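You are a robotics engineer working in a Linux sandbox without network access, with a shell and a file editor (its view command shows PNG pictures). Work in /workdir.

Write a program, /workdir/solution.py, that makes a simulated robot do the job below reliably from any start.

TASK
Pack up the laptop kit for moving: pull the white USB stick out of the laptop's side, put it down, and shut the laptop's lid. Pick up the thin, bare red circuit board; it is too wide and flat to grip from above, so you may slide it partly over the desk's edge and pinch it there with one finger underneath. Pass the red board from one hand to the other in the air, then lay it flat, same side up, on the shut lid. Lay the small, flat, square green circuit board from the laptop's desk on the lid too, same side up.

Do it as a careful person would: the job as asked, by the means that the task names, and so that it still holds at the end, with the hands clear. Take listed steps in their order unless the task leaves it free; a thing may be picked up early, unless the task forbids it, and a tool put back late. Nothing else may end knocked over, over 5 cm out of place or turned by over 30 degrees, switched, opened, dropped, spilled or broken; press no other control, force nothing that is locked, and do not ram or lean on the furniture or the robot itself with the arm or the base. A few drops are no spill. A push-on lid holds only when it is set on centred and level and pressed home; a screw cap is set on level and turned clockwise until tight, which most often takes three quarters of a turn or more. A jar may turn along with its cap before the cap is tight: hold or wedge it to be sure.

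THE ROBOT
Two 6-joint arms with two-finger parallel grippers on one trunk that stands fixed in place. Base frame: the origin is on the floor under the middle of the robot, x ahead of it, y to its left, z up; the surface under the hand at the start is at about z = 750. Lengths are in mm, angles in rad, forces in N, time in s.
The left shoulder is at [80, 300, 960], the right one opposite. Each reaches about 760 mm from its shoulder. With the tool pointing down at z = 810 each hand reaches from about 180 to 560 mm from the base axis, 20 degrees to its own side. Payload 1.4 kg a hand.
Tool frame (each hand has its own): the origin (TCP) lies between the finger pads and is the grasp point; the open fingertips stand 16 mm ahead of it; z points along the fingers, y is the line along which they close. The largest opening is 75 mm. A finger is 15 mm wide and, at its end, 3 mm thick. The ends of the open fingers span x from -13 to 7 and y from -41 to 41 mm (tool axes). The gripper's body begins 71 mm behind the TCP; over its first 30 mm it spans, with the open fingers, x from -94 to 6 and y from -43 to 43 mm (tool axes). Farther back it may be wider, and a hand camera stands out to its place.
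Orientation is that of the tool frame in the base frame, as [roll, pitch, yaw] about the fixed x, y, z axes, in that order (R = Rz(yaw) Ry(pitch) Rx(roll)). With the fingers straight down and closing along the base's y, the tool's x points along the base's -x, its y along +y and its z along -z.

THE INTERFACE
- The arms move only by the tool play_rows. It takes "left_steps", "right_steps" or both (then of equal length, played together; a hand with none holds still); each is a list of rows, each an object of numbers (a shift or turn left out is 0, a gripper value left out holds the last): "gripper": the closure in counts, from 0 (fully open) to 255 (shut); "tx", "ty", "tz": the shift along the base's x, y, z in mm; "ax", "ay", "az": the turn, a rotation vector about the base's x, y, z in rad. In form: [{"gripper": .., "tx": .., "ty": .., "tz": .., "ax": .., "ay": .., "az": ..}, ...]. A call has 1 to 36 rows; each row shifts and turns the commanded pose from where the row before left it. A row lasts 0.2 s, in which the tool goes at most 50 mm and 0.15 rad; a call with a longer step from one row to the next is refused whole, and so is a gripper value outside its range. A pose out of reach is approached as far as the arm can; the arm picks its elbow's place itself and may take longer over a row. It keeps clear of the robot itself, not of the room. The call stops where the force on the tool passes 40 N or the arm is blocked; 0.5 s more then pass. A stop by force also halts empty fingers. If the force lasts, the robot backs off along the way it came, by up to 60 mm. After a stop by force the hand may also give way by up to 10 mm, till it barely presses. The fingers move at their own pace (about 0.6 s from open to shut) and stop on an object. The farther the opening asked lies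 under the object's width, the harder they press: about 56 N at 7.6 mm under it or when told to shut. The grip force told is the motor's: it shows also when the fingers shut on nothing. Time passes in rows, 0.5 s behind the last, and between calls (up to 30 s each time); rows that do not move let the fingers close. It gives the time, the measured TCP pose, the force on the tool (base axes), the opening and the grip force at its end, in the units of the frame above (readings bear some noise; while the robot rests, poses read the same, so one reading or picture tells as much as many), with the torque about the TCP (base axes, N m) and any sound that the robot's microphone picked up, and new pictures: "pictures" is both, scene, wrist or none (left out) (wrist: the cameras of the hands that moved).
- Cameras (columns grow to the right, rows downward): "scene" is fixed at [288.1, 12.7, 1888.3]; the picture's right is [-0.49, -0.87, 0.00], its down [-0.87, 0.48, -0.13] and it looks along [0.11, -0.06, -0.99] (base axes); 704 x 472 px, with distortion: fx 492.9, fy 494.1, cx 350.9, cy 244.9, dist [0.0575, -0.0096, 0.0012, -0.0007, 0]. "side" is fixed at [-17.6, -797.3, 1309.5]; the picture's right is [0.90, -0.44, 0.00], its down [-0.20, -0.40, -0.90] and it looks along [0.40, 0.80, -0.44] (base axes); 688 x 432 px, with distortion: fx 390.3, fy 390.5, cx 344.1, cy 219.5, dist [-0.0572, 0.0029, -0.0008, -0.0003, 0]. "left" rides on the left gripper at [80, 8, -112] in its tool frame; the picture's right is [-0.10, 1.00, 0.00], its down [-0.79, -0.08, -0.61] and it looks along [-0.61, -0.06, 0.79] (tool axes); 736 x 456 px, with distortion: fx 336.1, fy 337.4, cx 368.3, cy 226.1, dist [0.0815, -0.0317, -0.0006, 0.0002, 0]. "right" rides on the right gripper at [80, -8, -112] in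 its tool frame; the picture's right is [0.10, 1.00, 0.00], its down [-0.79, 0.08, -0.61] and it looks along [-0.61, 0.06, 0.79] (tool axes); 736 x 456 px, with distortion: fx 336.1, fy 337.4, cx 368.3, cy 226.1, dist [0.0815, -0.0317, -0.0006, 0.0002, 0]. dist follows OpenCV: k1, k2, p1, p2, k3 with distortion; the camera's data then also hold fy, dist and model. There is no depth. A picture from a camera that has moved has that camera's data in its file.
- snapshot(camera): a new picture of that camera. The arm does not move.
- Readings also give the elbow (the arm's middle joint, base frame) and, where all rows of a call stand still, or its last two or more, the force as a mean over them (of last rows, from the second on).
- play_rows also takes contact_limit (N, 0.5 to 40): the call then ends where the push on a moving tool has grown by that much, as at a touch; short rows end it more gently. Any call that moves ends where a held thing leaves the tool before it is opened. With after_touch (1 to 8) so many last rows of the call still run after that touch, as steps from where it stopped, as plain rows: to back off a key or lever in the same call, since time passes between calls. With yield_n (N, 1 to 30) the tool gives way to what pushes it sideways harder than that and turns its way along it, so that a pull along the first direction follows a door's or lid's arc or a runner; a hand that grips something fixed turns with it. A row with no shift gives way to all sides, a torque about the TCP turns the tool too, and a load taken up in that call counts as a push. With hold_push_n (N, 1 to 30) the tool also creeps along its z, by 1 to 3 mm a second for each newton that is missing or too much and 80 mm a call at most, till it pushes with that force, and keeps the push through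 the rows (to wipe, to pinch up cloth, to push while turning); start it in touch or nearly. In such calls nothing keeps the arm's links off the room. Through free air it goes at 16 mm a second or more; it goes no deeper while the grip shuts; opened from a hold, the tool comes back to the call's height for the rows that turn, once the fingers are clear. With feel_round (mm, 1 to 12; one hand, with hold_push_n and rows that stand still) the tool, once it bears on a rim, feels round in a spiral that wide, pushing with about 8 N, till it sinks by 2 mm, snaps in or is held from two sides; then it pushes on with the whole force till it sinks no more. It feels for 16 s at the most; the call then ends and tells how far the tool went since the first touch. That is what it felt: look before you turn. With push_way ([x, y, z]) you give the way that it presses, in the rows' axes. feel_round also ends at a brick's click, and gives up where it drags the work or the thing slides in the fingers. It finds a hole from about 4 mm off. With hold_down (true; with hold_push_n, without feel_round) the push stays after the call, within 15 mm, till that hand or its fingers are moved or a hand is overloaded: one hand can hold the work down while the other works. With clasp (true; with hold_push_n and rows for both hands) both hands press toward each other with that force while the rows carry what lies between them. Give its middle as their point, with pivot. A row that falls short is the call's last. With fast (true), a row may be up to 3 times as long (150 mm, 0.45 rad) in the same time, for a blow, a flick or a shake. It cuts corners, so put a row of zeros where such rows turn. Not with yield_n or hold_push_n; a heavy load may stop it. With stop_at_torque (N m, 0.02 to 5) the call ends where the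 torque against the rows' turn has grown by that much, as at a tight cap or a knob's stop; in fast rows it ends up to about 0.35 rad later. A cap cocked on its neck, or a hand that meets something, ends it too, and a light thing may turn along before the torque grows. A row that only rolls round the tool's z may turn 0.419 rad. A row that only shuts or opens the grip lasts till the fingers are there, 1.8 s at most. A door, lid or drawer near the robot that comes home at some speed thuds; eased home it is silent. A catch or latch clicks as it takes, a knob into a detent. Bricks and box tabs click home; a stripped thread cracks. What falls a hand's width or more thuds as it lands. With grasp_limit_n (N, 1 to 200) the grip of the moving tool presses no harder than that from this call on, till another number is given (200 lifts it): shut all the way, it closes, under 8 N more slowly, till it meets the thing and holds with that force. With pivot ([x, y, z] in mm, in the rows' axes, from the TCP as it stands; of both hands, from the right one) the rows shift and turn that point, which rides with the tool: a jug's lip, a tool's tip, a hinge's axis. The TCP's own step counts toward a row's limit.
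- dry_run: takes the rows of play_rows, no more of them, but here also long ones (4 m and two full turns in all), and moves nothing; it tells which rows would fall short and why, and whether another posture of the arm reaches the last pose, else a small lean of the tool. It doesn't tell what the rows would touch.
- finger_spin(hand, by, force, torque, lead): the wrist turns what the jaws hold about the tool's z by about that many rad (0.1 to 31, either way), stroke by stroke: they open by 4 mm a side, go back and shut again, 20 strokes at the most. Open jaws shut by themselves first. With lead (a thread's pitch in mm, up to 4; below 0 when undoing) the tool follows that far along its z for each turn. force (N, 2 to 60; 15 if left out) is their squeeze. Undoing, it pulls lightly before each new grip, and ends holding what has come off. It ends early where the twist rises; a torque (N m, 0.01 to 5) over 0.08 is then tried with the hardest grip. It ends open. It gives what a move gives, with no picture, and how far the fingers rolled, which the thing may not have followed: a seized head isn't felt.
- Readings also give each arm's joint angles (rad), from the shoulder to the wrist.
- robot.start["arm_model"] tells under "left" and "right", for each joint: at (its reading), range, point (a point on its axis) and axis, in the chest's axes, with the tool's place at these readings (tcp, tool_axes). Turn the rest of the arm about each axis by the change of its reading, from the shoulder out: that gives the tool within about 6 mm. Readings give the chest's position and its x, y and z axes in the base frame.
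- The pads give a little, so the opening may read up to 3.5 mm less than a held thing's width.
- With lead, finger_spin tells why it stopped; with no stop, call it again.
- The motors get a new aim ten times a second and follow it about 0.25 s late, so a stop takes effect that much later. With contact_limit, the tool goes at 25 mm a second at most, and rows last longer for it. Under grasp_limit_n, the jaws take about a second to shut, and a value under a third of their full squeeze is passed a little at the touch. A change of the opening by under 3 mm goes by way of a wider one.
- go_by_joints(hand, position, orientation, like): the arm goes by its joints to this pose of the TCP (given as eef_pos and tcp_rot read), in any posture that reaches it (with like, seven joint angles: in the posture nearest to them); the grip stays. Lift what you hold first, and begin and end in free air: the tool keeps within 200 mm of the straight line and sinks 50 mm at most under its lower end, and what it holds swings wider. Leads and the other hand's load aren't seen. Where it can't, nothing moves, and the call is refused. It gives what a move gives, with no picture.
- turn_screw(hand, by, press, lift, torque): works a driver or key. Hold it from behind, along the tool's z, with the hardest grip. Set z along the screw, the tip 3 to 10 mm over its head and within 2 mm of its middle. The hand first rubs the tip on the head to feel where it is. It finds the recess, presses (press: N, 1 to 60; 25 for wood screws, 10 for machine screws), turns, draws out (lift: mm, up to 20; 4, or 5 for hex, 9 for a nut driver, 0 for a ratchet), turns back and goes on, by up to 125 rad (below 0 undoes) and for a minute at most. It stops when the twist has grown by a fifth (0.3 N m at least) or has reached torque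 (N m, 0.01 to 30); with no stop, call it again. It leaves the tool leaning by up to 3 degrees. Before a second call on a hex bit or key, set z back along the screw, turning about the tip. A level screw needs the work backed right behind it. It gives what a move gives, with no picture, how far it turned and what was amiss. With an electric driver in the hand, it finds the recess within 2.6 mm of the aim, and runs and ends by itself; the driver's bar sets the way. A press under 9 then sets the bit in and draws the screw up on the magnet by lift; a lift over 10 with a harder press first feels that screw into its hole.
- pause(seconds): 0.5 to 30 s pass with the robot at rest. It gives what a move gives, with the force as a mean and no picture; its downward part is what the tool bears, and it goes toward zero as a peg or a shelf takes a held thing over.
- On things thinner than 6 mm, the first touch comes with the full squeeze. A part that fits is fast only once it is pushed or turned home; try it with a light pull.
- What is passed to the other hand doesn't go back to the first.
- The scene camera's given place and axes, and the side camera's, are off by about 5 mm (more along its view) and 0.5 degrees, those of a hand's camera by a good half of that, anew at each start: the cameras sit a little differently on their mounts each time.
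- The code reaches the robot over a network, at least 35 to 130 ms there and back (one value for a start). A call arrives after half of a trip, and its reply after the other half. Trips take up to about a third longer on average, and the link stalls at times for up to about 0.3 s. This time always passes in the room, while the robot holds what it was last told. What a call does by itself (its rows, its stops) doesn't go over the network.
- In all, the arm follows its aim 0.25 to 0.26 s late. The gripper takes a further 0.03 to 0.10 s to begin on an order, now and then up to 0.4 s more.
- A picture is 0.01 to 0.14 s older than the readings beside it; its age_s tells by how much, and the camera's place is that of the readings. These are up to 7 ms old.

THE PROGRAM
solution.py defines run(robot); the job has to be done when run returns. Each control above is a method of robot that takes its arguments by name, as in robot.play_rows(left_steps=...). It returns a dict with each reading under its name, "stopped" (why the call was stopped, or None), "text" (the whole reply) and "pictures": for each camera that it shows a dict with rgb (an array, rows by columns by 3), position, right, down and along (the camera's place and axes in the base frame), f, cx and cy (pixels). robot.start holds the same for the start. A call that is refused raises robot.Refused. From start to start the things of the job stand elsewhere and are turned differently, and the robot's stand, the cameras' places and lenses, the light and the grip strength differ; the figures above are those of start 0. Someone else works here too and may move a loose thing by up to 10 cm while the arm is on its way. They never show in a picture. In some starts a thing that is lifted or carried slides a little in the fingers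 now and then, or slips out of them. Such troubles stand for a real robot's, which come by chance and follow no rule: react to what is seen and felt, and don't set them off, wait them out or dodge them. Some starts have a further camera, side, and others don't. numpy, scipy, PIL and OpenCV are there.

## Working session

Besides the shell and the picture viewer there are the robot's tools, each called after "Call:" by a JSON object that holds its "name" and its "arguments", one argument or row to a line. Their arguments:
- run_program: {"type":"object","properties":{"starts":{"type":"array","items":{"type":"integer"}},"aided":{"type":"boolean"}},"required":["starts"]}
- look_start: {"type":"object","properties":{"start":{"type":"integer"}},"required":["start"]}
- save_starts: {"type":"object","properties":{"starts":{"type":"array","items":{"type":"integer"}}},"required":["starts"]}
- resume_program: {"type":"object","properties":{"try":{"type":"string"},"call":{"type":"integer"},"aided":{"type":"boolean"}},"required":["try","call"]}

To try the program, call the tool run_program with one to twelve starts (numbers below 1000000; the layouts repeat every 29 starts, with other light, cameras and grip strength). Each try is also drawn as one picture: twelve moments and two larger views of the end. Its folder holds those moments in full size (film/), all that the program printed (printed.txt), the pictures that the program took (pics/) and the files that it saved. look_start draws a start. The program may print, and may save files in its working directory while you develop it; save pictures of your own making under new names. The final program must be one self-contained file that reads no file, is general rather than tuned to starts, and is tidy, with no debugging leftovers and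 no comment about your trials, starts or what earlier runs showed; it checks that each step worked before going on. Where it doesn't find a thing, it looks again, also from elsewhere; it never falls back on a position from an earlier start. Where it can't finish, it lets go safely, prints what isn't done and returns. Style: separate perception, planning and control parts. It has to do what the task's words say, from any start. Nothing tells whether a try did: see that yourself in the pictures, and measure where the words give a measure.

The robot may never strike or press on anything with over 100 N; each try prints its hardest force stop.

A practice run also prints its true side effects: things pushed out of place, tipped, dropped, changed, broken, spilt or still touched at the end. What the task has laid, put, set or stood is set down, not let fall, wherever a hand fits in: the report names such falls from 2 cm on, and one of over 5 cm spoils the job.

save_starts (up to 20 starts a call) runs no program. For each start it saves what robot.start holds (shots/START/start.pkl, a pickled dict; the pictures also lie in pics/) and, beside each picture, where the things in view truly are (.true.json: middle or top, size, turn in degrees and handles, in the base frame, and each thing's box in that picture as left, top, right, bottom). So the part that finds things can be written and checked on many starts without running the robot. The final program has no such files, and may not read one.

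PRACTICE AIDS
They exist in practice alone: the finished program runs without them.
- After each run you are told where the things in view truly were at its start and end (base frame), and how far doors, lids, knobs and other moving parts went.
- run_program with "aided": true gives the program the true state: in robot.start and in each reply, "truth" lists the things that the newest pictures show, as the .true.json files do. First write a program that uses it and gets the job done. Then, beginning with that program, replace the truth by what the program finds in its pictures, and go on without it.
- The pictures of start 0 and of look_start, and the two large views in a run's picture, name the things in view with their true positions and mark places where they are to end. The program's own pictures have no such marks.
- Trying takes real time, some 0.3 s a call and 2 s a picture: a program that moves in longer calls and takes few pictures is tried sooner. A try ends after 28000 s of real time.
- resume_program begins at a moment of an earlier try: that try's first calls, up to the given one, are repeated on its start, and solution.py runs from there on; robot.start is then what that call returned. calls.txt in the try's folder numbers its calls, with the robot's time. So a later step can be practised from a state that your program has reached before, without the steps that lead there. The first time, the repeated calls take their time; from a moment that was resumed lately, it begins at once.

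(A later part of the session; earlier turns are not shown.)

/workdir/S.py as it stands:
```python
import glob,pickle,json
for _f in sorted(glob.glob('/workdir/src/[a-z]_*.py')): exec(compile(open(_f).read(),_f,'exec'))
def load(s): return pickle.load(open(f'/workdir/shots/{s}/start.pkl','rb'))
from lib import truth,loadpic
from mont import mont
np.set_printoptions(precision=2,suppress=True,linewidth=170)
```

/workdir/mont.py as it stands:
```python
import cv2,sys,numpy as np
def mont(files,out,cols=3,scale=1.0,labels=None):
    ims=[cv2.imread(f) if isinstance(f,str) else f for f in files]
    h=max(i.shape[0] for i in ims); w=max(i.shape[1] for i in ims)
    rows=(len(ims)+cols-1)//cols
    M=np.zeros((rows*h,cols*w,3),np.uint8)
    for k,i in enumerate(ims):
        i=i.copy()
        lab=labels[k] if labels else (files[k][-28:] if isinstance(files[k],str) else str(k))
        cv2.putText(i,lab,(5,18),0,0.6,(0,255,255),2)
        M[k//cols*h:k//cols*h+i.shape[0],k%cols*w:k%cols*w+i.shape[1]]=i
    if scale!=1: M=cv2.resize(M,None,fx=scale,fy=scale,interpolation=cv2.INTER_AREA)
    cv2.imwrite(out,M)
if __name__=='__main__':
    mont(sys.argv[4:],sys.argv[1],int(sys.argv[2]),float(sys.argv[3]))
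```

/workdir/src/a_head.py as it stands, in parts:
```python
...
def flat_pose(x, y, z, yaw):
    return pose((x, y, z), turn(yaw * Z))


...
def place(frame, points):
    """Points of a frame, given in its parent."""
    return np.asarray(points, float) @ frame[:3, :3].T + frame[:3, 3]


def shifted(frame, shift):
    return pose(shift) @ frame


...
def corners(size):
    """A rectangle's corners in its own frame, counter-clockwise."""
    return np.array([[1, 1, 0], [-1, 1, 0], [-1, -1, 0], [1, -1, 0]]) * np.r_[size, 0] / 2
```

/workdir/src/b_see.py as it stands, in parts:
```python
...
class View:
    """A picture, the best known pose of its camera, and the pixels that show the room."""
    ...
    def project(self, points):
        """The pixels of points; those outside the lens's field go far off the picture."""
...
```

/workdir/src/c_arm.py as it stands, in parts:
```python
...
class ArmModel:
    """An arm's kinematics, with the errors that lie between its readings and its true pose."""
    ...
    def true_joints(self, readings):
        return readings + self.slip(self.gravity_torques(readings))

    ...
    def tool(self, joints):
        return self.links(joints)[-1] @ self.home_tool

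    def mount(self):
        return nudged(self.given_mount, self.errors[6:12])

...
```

```bash
cd /workdir; cat > t11.py <<'E'
from S import *
D=pickle.load(open('calfit.pkl','rb'))
st,log=pickle.load(open(f'runs/004_start8/cal.pkl','rb'));side='right';m=ArmModel(st,side);E=D[8,side]
m.errors[:]=np.r_[np.radians([0.32,-0.44,-0.68,-6.21,-0.26,2.66]),1.5,-.5,-5,0,0,0,0,.4,.4]
kb=flat_pose(501.5,77+12.3,772,np.radians(3.48));L=[]
for sd,pc,Rc,r in log:
    q=np.array(r[side+'_joint angles'])[JOINTS]
    if sd!=side or q[2]>1.25: continue
    print(q,r['text'].split('\n')[9:14]);v=View(r['pictures'][side],shifted(m.tool(m.true_joints(q)),[-25,-6,1])@m.mount());im=v.rgb[:,:,::-1].astype(np.uint8).copy()
    C=place(kb,corners(KEYBOARD))
    for a,b in zip(C,np.roll(C,1,0)):
        for p in v.project(np.linspace(a,b,60)): cv2.circle(im,tuple(int(x) for x in p),1,(0,255,255),-1)
    L.append(im)
mont(L,'v/a.png',2)
E
python3 t11.py
```

```text
[0.53 0.5  1.22 1.38 1.35 1.94] ['left_elbow: [148.5, 323.2, 1213.5]', 'right_eef_pos: [387.9, -21.4, 988.7]', 'right_tcp_rot: [-3.1, -0.222, 1.724]', 'right_force: [-4.7, -2.0, -1.6]', 'right_mean force: [-4.69, -2.79, -2.28]']
[0.55 1.13 0.56 1.36 1.19 0.31] ['left_elbow: [148.5, 323.2, 1213.5]', 'right_eef_pos: [438.6, 19.0, 876.9]', 'right_tcp_rot: [2.753, -0.021, -2.883]', 'right_force: [12.9, 6.8, 0.9]', 'right_mean force: [10.63, 5.66, 1.15]']
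```

View /workdir/v/a.png

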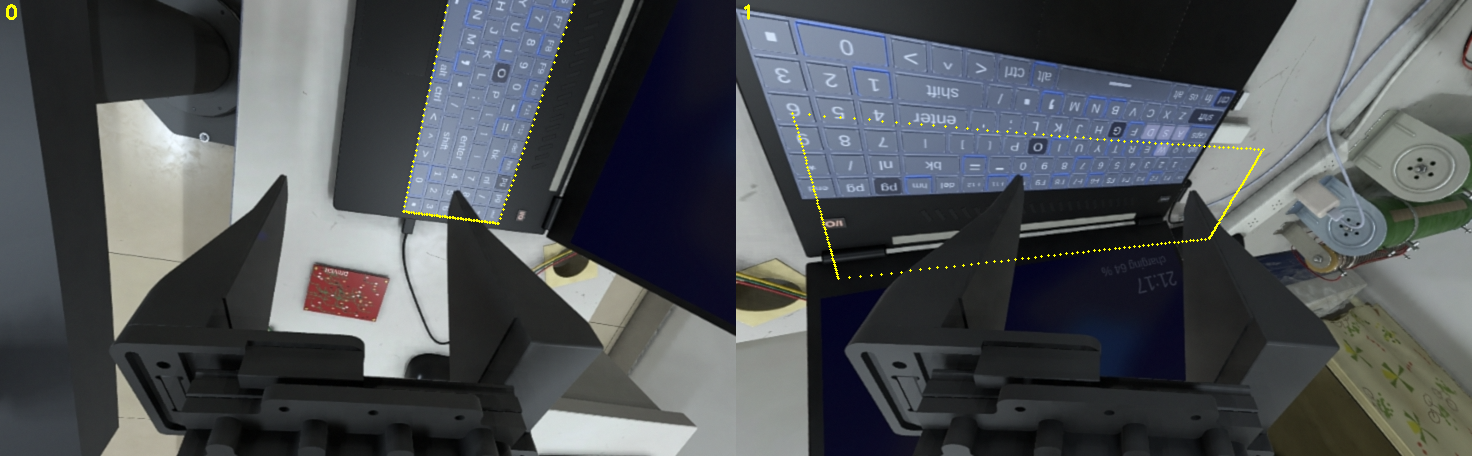

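```bash
cd /workdir && ls && ls src runs && cat src/a_head.py
```

```text
S.py
calfit.pkl
kin.py
lib.py
mont.py
pics
runs
shots
solution.py
src
start0
t1.py
t10.py
t11.py
t2.py
t3.py
t4.py
t5.py
t6.py
t7.py
t8.py
t9.py
tab.py
v
runs:
003_start0
004_start0
004_start17
004_start2
004_start8

src:
a_head.py
b_see.py
c_arm.py
"""Pack up the laptop kit: unplug the stick, shut the lid, lay both boards on it.

Lengths are in mm and angles in rad; poses are 4 x 4 matrices in the base frame.
The parts are: geometry, perception, arm model, planning, control and the job.
"""
import itertools

import cv2
import numpy as np
from scipy.optimize import least_squares
from scipy.spatial.transform import Rotation

# The things' own measures. A flat thing's frame lies in the middle of its top
# face, with x along the first of its two lengths. The laptop's frame lies in
# the middle of its keyboard, with x toward the hinge.
KEYBOARD = (114.0, 341.0)
DECK_HEIGHT = 22.5
RED_BOARD = (100.0, 70.0)
GREEN_BOARD = (60.0, 44.0)
BOARD_HEIGHT = 4.6
STICK = (24.0, 50.0)
STICK_HEIGHT = 15.0

# The robot's own measures.
NOMINAL_DESK = 750.0
FULL_GAP = 75.0
FINGERTIP = np.array([5.0, 39.0, 16.0])


class Trouble(Exception):
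    """A step cannot be done."""


# ======================================================================
# Geometry
# ======================================================================

X, Y, Z = np.eye(3)


def unit(vector):
    vector = np.asarray(vector, float)
    return vector / np.linalg.norm(vector, axis=-1, keepdims=True)


def turn(vector):
    """The matrix of a rotation vector."""
    return cv2.Rodrigues(np.asarray(vector, float))[0]


def turn_vector(matrix):
    return Rotation.from_matrix(matrix).as_rotvec()


def pose(position=(0, 0, 0), axes=np.eye(3)):
    result = np.eye(4)
    result[:3, :3], result[:3, 3] = axes, position
    return result


def flat_pose(x, y, z, yaw):
    return pose((x, y, z), turn(yaw * Z))


def yaw_of(frame):
    return np.arctan2(frame[1, 0], frame[0, 0])


def inverse(frame):
    return pose(-frame[:3, :3].T @ frame[:3, 3], frame[:3, :3].T)


def place(frame, points):
    """Points of a frame, given in its parent."""
    return np.asarray(points, float) @ frame[:3, :3].T + frame[:3, 3]


def shifted(frame, shift):
    return pose(shift) @ frame


def nudged(frame, change):
    """A frame shifted and turned about its own origin by six numbers."""
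    return pose(frame[:3, 3] + change[:3], turn(change[3:]) @ frame[:3, :3])


def difference(start, end):
    """The six numbers that nudge one frame into another."""
    return np.r_[end[:3, 3] - start[:3, 3], turn_vector(end[:3, :3] @ start[:3, :3].T)]


def wrap(angle, period=2 * np.pi):
    return (angle + period / 2) % period - period / 2


def corners(size):
    """A rectangle's corners in its own frame, counter-clockwise."""
    return np.array([[1, 1, 0], [-1, 1, 0], [-1, -1, 0], [1, -1, 0]]) * np.r_[size, 0] / 2
```

```bash
cd /workdir && cat src/b_see.py
```

```text
# ======================================================================
# Perception
# ======================================================================

class View:
    """A picture, the best known pose of its camera, and the pixels that show the room."""

    def __init__(self, picture, frame=None, hidden=None):
        self.rgb = np.asarray(picture["rgb"])[:, :, :3].astype(np.float32)
        self.lens = np.array([[picture["f"], 0, picture["cx"]],
                              [0, picture.get("fy", picture["f"]), picture["cy"]], [0, 0, 1.0]])
        self.distortion = np.array(picture.get("dist", np.zeros(5)), float)
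        self.frame = self.given_frame(picture) if frame is None else frame
        self.clear = np.ones(self.rgb.shape[:2], np.float32)
        if hidden is not None:
            self.clear[hidden] = 0

    @staticmethod
    def given_frame(picture):
        left, _, right = np.linalg.svd(np.array([picture[k] for k in ("right", "down", "along")]).T)
        return pose(picture["position"], left @ right)

    def project(self, points):
        """The pixels of points; those outside the lens's field go far off the picture."""
        local = place(inverse(self.frame), points)
        depth = np.maximum(local[..., 2], 1e-3)
        x, y = local[..., 0] / depth, local[..., 1] / depth
        k1, k2, p1, p2, k3 = self.distortion
        r2 = np.minimum(x * x + y * y, 2.0)
        gain = 1 + r2 * (k1 + r2 * (k2 + r2 * k3))
        u = x * gain + 2 * p1 * x * y + p2 * (r2 + 2 * x * x)
        v = y * gain + p1 * (r2 + 2 * y * y) + 2 * p2 * x * y
        pixels = np.stack([u, v], -1) * np.diag(self.lens)[:2] + self.lens[:2, 2]
        return np.where((r2 < 2.0)[..., None], pixels, -1e4)

    def bearings(self, pixels):
        """Unit rays through pixels, in the camera's own frame."""
        flat = cv2.undistortPointsIter(np.asarray(pixels, float).reshape(-1, 1, 2), self.lens,
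                                       self.distortion, None, None, (3, 20, 1e-8)).reshape(-1, 2)
        return unit(np.c_[flat, np.ones(len(flat))])

    def on_level(self, pixels, height):
        rays, eye = self.bearings(pixels) @ self.frame[:3, :3].T, self.frame[:3, 3]
        return eye + rays * ((height - eye[2]) / rays[:, 2:])

    @staticmethod
    def sample(image, pixels):
        pixels = pixels.astype(np.float32)
        return cv2.remap(image, pixels[..., 0], pixels[..., 1], cv2.INTER_LINEAR)

    def colours(self):
        """Smoothed red, green and blue, with the colour cast of the light taken out."""
        smooth = cv2.GaussianBlur(self.rgb, (0, 0), 0.8)
        pixels = smooth[::4, ::4].reshape(-1, 3)
        level = pixels.mean(1)
        pale = (np.ptp(pixels, axis=1) < 0.22 * level) & (level > 90) & (pixels.max(1) < 250)
        white = np.median(pixels[pale], 0) if pale.sum() > 300 else np.ones(3)
        return cv2.split(smooth * (white.mean() / white).astype(np.float32))


def ramp(value, low, high):
    return np.clip((value - low) / (high - low), 0, 1)


def redness(view):
    red, green, blue = view.colours()
    return ramp((red - np.maximum(green, blue)) / (red + 20), 0.08, 0.22)


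def greenness(view):
    red, green, blue = view.colours()
    return ramp((green - np.maximum(red, 0.85 * blue + 0.15 * red)) / (green + 20), 0.04, 0.16)


def keyboard_blue(view):
    red, green, blue = view.colours()
    return ramp(blue - red, 10, 22) * ramp(green / (blue + 1), 0.42, 0.55) * ramp(green, 45, 70)


def search_rectangle(view, likeness, size, plane, reach, yaws, step=2.0):
    """The place in a plane where a rectangle of this likeness fits best, and how well (0 to 1).

    The search covers +-reach round the plane's origin.
    """
    border = 8.0
    half = int((np.hypot(*size) / 2 + border) / step) + 1
    counts = [int(r / step) for r in reach]
    grid = np.stack(np.meshgrid(*[np.arange(-n - half, n + half + 1) * step for n in counts],
                                [0.0], indexing="ij"), -1)[:, :, 0]
    pixels = view.project(place(plane, grid))
    seen = view.sample(view.clear, pixels)
    like = view.sample(likeness, pixels) * seen
    u, v = np.mgrid[-half:half + 1, -half:half + 1] * step
    best = (plane, -1.0)
    for yaw in yaws:
        out = np.maximum(abs(u * np.cos(yaw) + v * np.sin(yaw)) - size[0] / 2,
                         abs(v * np.cos(yaw) - u * np.sin(yaw)) - size[1] / 2)
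        inside, ring = out < 0, (out >= 0) & (out < border)
        kernel = ((inside * 1.0 - ring) / inside.sum()).astype(np.float32)
        fit = cv2.matchTemplate(like - 0.25 * seen, kernel, cv2.TM_CCORR)
        i, j = np.unravel_index(fit.argmax(), fit.shape)
        if fit[i, j] > best[1]:
            best = (plane @ flat_pose((i - counts[0]) * step, (j - counts[1]) * step, 0, yaw), fit[i, j])
    return best


def edge_points(view, start, end, outward, span, likeness=None, count=24):
    """Pixels of the edge that runs within span pixels of a line between two points.

    With a likeness the edge is where that falls off outward, else where the colour changes most.
    """
    along = start + np.linspace(0.05, 0.95, count)[:, None] * (end - start)
    middle = view.project(along)
    tangent = view.project(along + 0.01 * (end - start)) - middle
    normal = tangent[:, ::-1] * [1, -1] / (np.linalg.norm(tangent, axis=1, keepdims=True) + 1e-9)
    normal *= np.sign(((view.project(along + outward) - middle) * normal).sum(1))[:, None]
    offsets = np.arange(-span - 1.5, span + 1.6, 0.5)
    pixels = middle[:, None] + normal[:, None] * offsets[None, :, None]
    sideways = normal[:, None, ::-1] * [1, -1]
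    image = view.rgb if likeness is None else likeness
    profile = np.mean([view.sample(image, pixels + k * sideways) for k in (-2, -1, 0, 1, 2)], 0)
    if likeness is None:
        slope = np.linalg.norm(profile[:, 4:] - profile[:, :-4], axis=2) / 120
    else:
        slope = cv2.blur(profile, (9, 1))
        slope = 3 * (slope[:, :-4] - slope[:, 4:])
    seen = cv2.erode(view.sample(view.clear, pixels), np.ones((1, 9)))[:, 2:-2] > 0.99
    slope = np.where(seen, slope, 0)
    rows, peak = np.arange(count), slope[:, 1:-1].argmax(1) + 1
    before, top, after = (slope[rows, peak + k] for k in (-1, 0, 1))
    good = (top > 0.2) & (top >= np.maximum(before, after)) & (np.minimum(before, after) > 0)
    fine = 0.25 * (before - after) / np.minimum(before - 2 * top + after, -1e-6)
    return (middle + normal * (offsets[peak + 2] + fine)[:, None])[good]


def outline_rays(view, frame, size, span, likeness=None):
    """For each side of a rectangle, the camera's rays to its edge."""
    points = corners(size)
    rays = []
    for start, end in zip(points, np.roll(points, -1, 0)):
        pixels = edge_points(view, place(frame, start), place(frame, end),
                             frame[:3, :3] @ unit(start + end), span, likeness)
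        rays.append(view.bearings(pixels) if len(pixels) else np.zeros((0, 3)))
    return rays


def outline_misses(in_camera, size, rays):
    """For each side, the angles by which its rays miss a rectangle (positive outside)."""
    points = place(in_camera, corners(size))
    normals = unit(np.cross(points, np.roll(points, -1, 0)))
    return [side @ normal for side, normal in zip(rays, normals)]


class Outline:
    """A rectangle fitted to its edges in one picture."""

    def __init__(self, view, likeness, size, guess, freedom, spans=(10, 5)):
        """freedom holds how far each of the six numbers of the pose may lie from the guess."""
        self.size, self.frame, self.rays = size, guess, []
        focal, to_camera, change = view.lens[0, 0], inverse(view.frame), np.zeros(6)

        def misses(change):
            frame = to_camera @ nudged(guess, change * freedom)
            return np.concatenate(outline_misses(frame, size, self.rays)) * focal

        for span, image in [(span, likeness) for span in spans] + [(3, None), (2, None)]:
            self.rays = outline_rays(view, self.frame, size, span, image)
            scale = 0.2 * span
            change = least_squares(lambda c: np.r_[scale * np.arcsinh(misses(c) / scale), 0.7 * c],
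                                   change, loss="soft_l1", f_scale=scale, max_nfev=15).x
            self.frame = nudged(guess, change * freedom)
        self.in_camera = to_camera @ self.frame
        self.rays = [side[abs(miss) * focal < 0.9] for side, miss
                     in zip(self.rays, outline_misses(self.in_camera, size, self.rays))]
        self.support = np.array([len(side) for side in self.rays])

    def sides_seen(self, points=6):
        return int((self.support >= points).sum())


def find_keyboard(view, guess, reach, yaw_range, freedom):
    """The keyboard's outline near a guess, or None."""
    likeness = keyboard_blue(view)
    yaws = np.arange(-yaw_range, yaw_range + 0.01, 0.05)
    rough, fit = search_rectangle(view, likeness, KEYBOARD, guess, reach, yaws, 3.0)
    if fit < 0.12:
        return None
    outline = Outline(view, likeness, KEYBOARD, rough, np.array(freedom), (25, 14, 6))
    return outline if outline.sides_seen(4) >= 3 else None


def finger_silhouette(views):
    """Where the open fingers are in a hand camera: they alone stay dark in all its pictures."""
    brightest = cv2.GaussianBlur(np.max([view.rgb.max(2) for view in views], 0), (0, 0), 0.5)
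    return brightest


def find_fingertip(brightest, near):
    """The pixel of the end of a finger that points up in the picture, or None."""
    zoom, half = 4, 24
    left, top = np.round(near).astype(int) - half
    patch = cv2.resize(brightest[top:top + 2 * half + 12, left:left + 2 * half], None,
                       fx=zoom, fy=zoom, interpolation=cv2.INTER_CUBIC)
    dark = np.percentile(patch, 4)
    level = np.percentile(patch, 60)
    for _ in range(2):
        _, labels = cv2.connectedComponents((patch < (dark + level) / 2).astype(np.uint8))
        at_foot = labels[-1][labels[-1] > 0]
        if not len(at_foot):
            return None
        rows, columns = np.nonzero(labels == np.bincount(at_foot).argmax())
        first = rows.min()
        if first < 4 * zoom or level < dark + 30:
            return None
        middle = columns[rows < first + 3 * zoom].mean()
        level = np.median(patch[first - 4 * zoom:first - 2 * zoom,
                                max(int(middle) - 3 * zoom, 0):int(middle) + 3 * zoom])
    return np.array([left, top]) + (np.array([middle, first]) + 0.5) / zoom - 0.5
```

```bash
cd /workdir && cat src/c_arm.py && cat t8.py && cat S.py && cat solution.py
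```

```text
# ======================================================================
# Arm model and its calibration
# ======================================================================

JOINTS = [0, 1, 3, 4, 5, 6]
LINK_MASSES = np.array([0.0, 1.47, 0.98, 0.47, 0.4, 0.6])
JOINT_GIVE = np.radians([0, 0.05, 0.1, 0.12, 0.05, 0])
JOINT_PLAY = np.radians([0, 0, 0, 0.14, 0.08, 0.1])
JOINT_NOISE = np.radians([0.2, 0.06, 0.06, 0.1, 0.1, 0.1])
# How far the joints' zeros (6), the camera's mount (6) and the joints' give (3) may be off.
ERROR_SPREAD = np.r_[np.radians([1, 1.5, 1.5, 3, 3, 3]), [2.5] * 3, [0.005] * 3, [0.4] * 3]


class ArmModel:
    """An arm's kinematics, with the errors that lie between its readings and its true pose."""

    def __init__(self, start, side):
        model = start["arm_model"][side]
        chest = pose(start["chest position"], np.array(start["chest axes"], float).T)
        self.home = np.array(model["at"])[JOINTS]
        self.limits = np.array(model["range"])[JOINTS].T
        self.points = place(chest, np.array(model["point"])[JOINTS])
        self.axes = unit(np.array(model["axis"])[JOINTS] @ chest[:3, :3].T)
        left, _, right = np.linalg.svd(np.array(model["tool_axes"]).T)
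        self.home_tool = chest @ pose(model["tcp"], left @ right)
        read = pose(start[side + "_eef_pos"],
                    Rotation.from_euler("xyz", start[side + "_tcp_rot"]).as_matrix())
        self.given_mount = inverse(read) @ View.given_frame(start["pictures"][side])
        p = self.points
        self.mass_centres = np.array([p[0], (p[1] + p[2]) / 2, (p[2] + p[3]) / 2, p[4],
                                      p[5] + 30 * Z, p[5] - 50 * Z])
        self.errors = np.zeros(len(ERROR_SPREAD))

    def links(self, joints):
        """How each link has moved from its place at the home readings."""
        frame, frames = np.eye(4), []
        for point, axis, angle in zip(self.points, self.axes, joints - self.home):
            rotation = turn(axis * angle)
            frame = frame @ pose(point - rotation @ point, rotation)
            frames.append(frame)
        return np.array(frames)

    def hinges(self, links):
        """A point on each joint's axis, and that axis."""
        return (np.einsum("nij,nj->ni", links[:, :3, :3], self.points) + links[:, :3, 3],
                np.einsum("nij,nj->ni", links[:, :3, :3], self.axes))

    def gravity_torques(self, joints):
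        links = self.links(joints)
        points, axes = self.hinges(links)
        centres = np.einsum("nij,nj->ni", links[:, :3, :3], self.mass_centres) + links[:, :3, 3]
        beyond = np.cumsum(LINK_MASSES[::-1])[::-1, None]
        levers = np.cumsum((LINK_MASSES[:, None] * centres)[::-1], 0)[::-1] - beyond * points
        return (np.cross(levers / 1000, -9.81 * Z) * axes).sum(1)

    def slip(self, torques):
        """True joint angles less their readings."""
        give = JOINT_GIVE * (1 + np.r_[0, self.errors[12:], 0, 0])
        return self.errors[:6] + give * torques + JOINT_PLAY * np.tanh(torques / 0.05)

    def true_joints(self, readings):
        return readings + self.slip(self.gravity_torques(readings))

    def readings_for(self, joints):
        return joints - self.slip(self.gravity_torques(joints - self.errors[:6]))

    def tool(self, joints):
        return self.links(joints)[-1] @ self.home_tool

    def mount(self):
        return nudged(self.given_mount, self.errors[6:12])

    def solve(self, target, seed):
        """The joint angles near a seed that bring the tool to a pose, or None."""
        joints, weights = np.array(seed, float), np.array([1, 1, 1, 200, 200, 200.0])
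        for _ in range(40):
            links = self.links(joints)
            tool = links[-1] @ self.home_tool
            miss = difference(tool, target) * weights
            if np.linalg.norm(miss) < 0.05:
                return joints
            points, axes = self.hinges(links)
            slopes = np.c_[np.cross(axes, tool[:3, 3] - points), axes].T * weights[:, None]
            step = np.linalg.solve(slopes.T @ slopes + 20 * np.eye(6), slopes.T @ miss)
            joints = np.clip(joints + step * min(1, 0.5 / (abs(step).max() + 1e-9)),
                             *(self.limits + self.errors[:6]))
        return None


class Calibration:
    """Fits both arms' errors and the keyboard's place to what the hand cameras saw."""

    def __init__(self, models, keyboard):
        self.models, self.first_keyboard, self.keyboard = models, keyboard, keyboard
        self.sightings, self.fingertips = [], []
        self.values = np.zeros(len(models) * len(ERROR_SPREAD) + 4)

    def add_keyboard(self, side, readings, rays):
        """Keep a sighting, weighted for the noise of the pixels and the play of the joints."""
        model = self.models[side]
        joints = model.true_joints(readings)
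        misses = self.keyboard_misses(model, joints, rays)
        shakes = [self.keyboard_misses(model, joints + shake, rays) - misses for shake in np.diag(JOINT_NOISE)]
        sides = np.repeat(np.arange(4), [len(side) for side in rays])
        spread = (0.0015 ** 2 * np.eye(len(misses)) + 0.001 ** 2 * (sides[:, None] == sides)
                  + np.transpose(shakes) @ shakes)
        self.sightings.append((model, readings, model.gravity_torques(readings), rays,
                               np.linalg.inv(np.linalg.cholesky(spread))))

    def add_fingertip(self, side, point, ray):
        self.fingertips.append((self.models[side], point, ray))

    def keyboard_misses(self, model, joints, rays):
        camera = model.tool(joints) @ model.mount()
        return np.concatenate(outline_misses(inverse(camera) @ self.keyboard, KEYBOARD, rays))

    def apply(self, values):
        for model, errors in zip(self.models.values(), values[:-4].reshape(len(self.models), -1)):
            model.errors = errors * ERROR_SPREAD
        self.keyboard = nudged(self.first_keyboard, np.r_[values[-4:-1] * [12, 12, 4], 0, 0, values[-1] * 0.015])

    def misses(self, values):
        self.apply(values)
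        parts = [values]
        for model, readings, torques, rays, weights in self.sightings:
            parts.append(weights @ self.keyboard_misses(model, readings + model.slip(torques), rays))
        for model, point, ray in self.fingertips:
            parts.append((unit(place(inverse(model.mount()), point)) - ray) / 0.0015)
        return np.concatenate(parts)

    def fit(self):
        self.values = least_squares(self.misses, self.values, loss="soft_l1", f_scale=3.0, max_nfev=12).x
        self.apply(self.values)
from S import *
import time,sys
D=pickle.load(open('calfit.pkl','rb'))
N=int(sys.argv[1])
for s in (0,2,8,17):
    st,log=pickle.load(open(f'runs/004_start{s}/cal.pkl','rb'));c=np.array(truth(s)['laptop']['centre'])
    models={k:ArmModel(st,k) for k in ('left','right')}
    o=find_keyboard(View(st['pictures']['scene']),flat_pose(470,0,772.5,0),(200,250),0.5,[20,20,1e-3,1e-3,1e-3,.1])
    cal=Calibration(models,o.frame);t0=time.time();tips={}
    hidden={}
    for side in models:
        V=[View(r['pictures'][side]) for sd,_,_,r in log if sd==side][:8]
        b=finger_silhouette(V);hidden[side]=cv2.dilate((b<70).astype(np.uint8),np.ones((9,9)))>0
        V[0].frame=models[side].mount()
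        for sg in (-1,1):
            t=find_fingertip(b,V[0].project(FINGERTIP*[1,sg,1]));tips[side,sg]=V[0].bearings(t)[0]
    for side in models:
        n=0
        for sd,_,_,r in log:
            if sd!=side or n>=N: continue
            m=models[side];q=np.array(r[side+'_joint angles'])[JOINTS]
            v=View(r['pictures'][side],m.tool(m.true_joints(q))@m.mount(),hidden[side])
            o=find_keyboard(v,cal.keyboard,(60,60) if n<1 else (20,20),0.2 if n<1 else 0.05,[20,20,20,.1,.1,.1] if n<1 else [8,8,8,.03,.03,.03])
            if o is None: print('none',end=' '); continue
            cal.add_keyboard(side,q,o.rays);n+=1
            if n<4: cal.fit()
    cal.fit()
    print(s,'kb',cal.keyboard[:3,3]-c,np.degrees(yaw_of(cal.keyboard)),time.time()-t0,'chi',np.sqrt(np.mean(cal.misses(cal.values)**2)))
    for side,m in models.items():
        d=np.array([difference(View.given_frame(e[2]),m.tool(m.true_joints(e[0]))@m.mount()) for e in D[s,side]])*[1,1,1,57.3,57.3,57.3]
        print('  ',side,'off',np.degrees(m.errors[:6]),m.errors[6:9],np.degrees(m.errors[9:12]),m.errors[12:]);print('       med',np.median(d,0),'mad',1.48*np.median(abs(d-np.median(d,0)),0))
        M=m.mount();A=[M[:3,:3]@tips[side,sg] for sg in (-1,1)];k=78/(A[1][1]/A[1][2]-A[0][1]/A[0][2]);print('       tips',[M[:3,3]+a/a[2]*k for a in A])
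import glob,pickle,json
for _f in sorted(glob.glob('/workdir/src/[a-z]_*.py')): exec(compile(open(_f).read(),_f,'exec'))
def load(s): return pickle.load(open(f'/workdir/shots/{s}/start.pkl','rb'))
from lib import truth,loadpic
from mont import mont
np.set_printoptions(precision=2,suppress=True,linewidth=170)
import numpy as np
from scipy.spatial.transform import Rotation as Rot
IDX=[0,1,3,4,5,6]
def rodr(a,t):
    a=np.asarray(a,float);K=np.array([[0,-a[2],a[1]],[a[2],0,-a[0]],[-a[1],a[0],0]])
    return np.eye(3)+np.sin(t)*K+(1-np.cos(t))*K@K
class Arm:
    def __init__(s,start,side):
        m=start['arm_model'][side]; c=np.array([0,0,960.])
        s.q0=np.array(m['at'])[IDX]; s.rng=np.array(m['range'])[IDX]
        s.pt=np.array(m['point'])[IDX]+c; a=np.array(m['axis'])[IDX]; s.ax=a/np.linalg.norm(a,axis=1,keepdims=True)
        s.p0=np.array(m['tcp'])+c; U,_,V=np.linalg.svd(np.array(m['tool_axes']).T); s.R0=U@V
    def frames(s,q):
        R=np.eye(3);t=np.zeros(3);F=[]
        for i in range(6):
            r=rodr(s.ax[i],q[i]-s.q0[i]); t=R@(s.pt[i]-r@s.pt[i])+t; R=R@r; F.append((R,t))
        return F
    def fk(s,q):
        R,t=s.frames(q)[-1]; return R@s.p0+t,R@s.R0
    def jac(s,q):
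        F=s.frames(q);R,t=F[-1];p=R@s.p0+t;J=np.zeros((6,6))
        for i,(Ri,ti) in enumerate(F):
            a=Ri@s.ax[i];J[:3,i]=np.cross(a,p-(Ri@s.pt[i]+ti));J[3:,i]=a
        return p,R@s.R0,J
    def ik(s,p,R,q=None,it=60):
        q=(s.q0 if q is None else np.array(q,float)).copy();W=np.array([1,1,1,200,200,200.])
        for k in range(it):
            pp,RR,J=s.jac(q);e=np.r_[p-pp,Rot.from_matrix(R@RR.T).as_rotvec()]*W
            if np.linalg.norm(e)<0.05:break
            Jw=J*W[:,None];dq=np.linalg.solve(Jw.T@Jw+25*np.eye(6),Jw.T@e)
            q=np.clip(q+dq*min(1,0.4/max(abs(dq).max(),1e-9)),s.rng[:,0],s.rng[:,1])
        return q,np.linalg.norm(e)
import pickle
D=np.diag([-1.,1,-1])
def run(robot):
    T={t['name']:t for t in robot.start['truth']}
    c=np.array(T['laptop']['centre']); log=[]
    rng=np.random.default_rng(5)
    for side,sg in (('left',1),('right',-1)):
        a=Arm(robot.start,side); n=0; q=a.q0
        robot.go_by_joints(hand=side,position=[350,sg*300,950],orientation=[np.pi,0,np.pi])
        while n<24:
            p=np.array([rng.uniform(300,c[0]-30),c[1]+sg*rng.uniform(-30,280),rng.uniform(860,1000)])
            R=Rot.from_rotvec(np.r_[rng.uniform(-.7,.7,2),0]).as_matrix()@Rot.from_rotvec([0,0,rng.uniform(-2,2)]).as_matrix()@D
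            cam=p+R@[80,0,-112]; al=R@[-.61,0,.79]; up=R@[.79,0,.61]
            v=c+[10,sg*60,11]-cam; v/=np.linalg.norm(v)
            if v@al<0.8 or v@up<0.0: continue
            qq,e=a.ik(p,R,q)
            if e>0.5 or (qq<a.rng[:,0]+.1).any() or (qq>a.rng[:,1]-.1).any() or cam[0]>c[0]+40 or cam[0]<240 or cam[2]<900 or (p+R@[-94,0,-60])[2]<860: continue
            try: r=robot.go_by_joints(hand=side,position=p.tolist(),orientation=Rot.from_matrix(R).as_euler('xyz').tolist(),like=np.insert(qq,2,0).tolist())
            except robot.Refused as ex: print(ex); continue
            r=robot.play_rows(**{side+'_steps':[{}]},pictures='wrist'); n+=1; q=qq
            r.pop('truth',None)
            log.append((side,p,R,r)); print(side,r['stopped'],np.round(p),r[side+'_eef_pos'],list(r['pictures']))
        robot.go_by_joints(hand=side,position=[350,sg*380,950],orientation=[np.pi,0,np.pi])
    pickle.dump((robot.start,log),open('cal.pkl','wb'))
```

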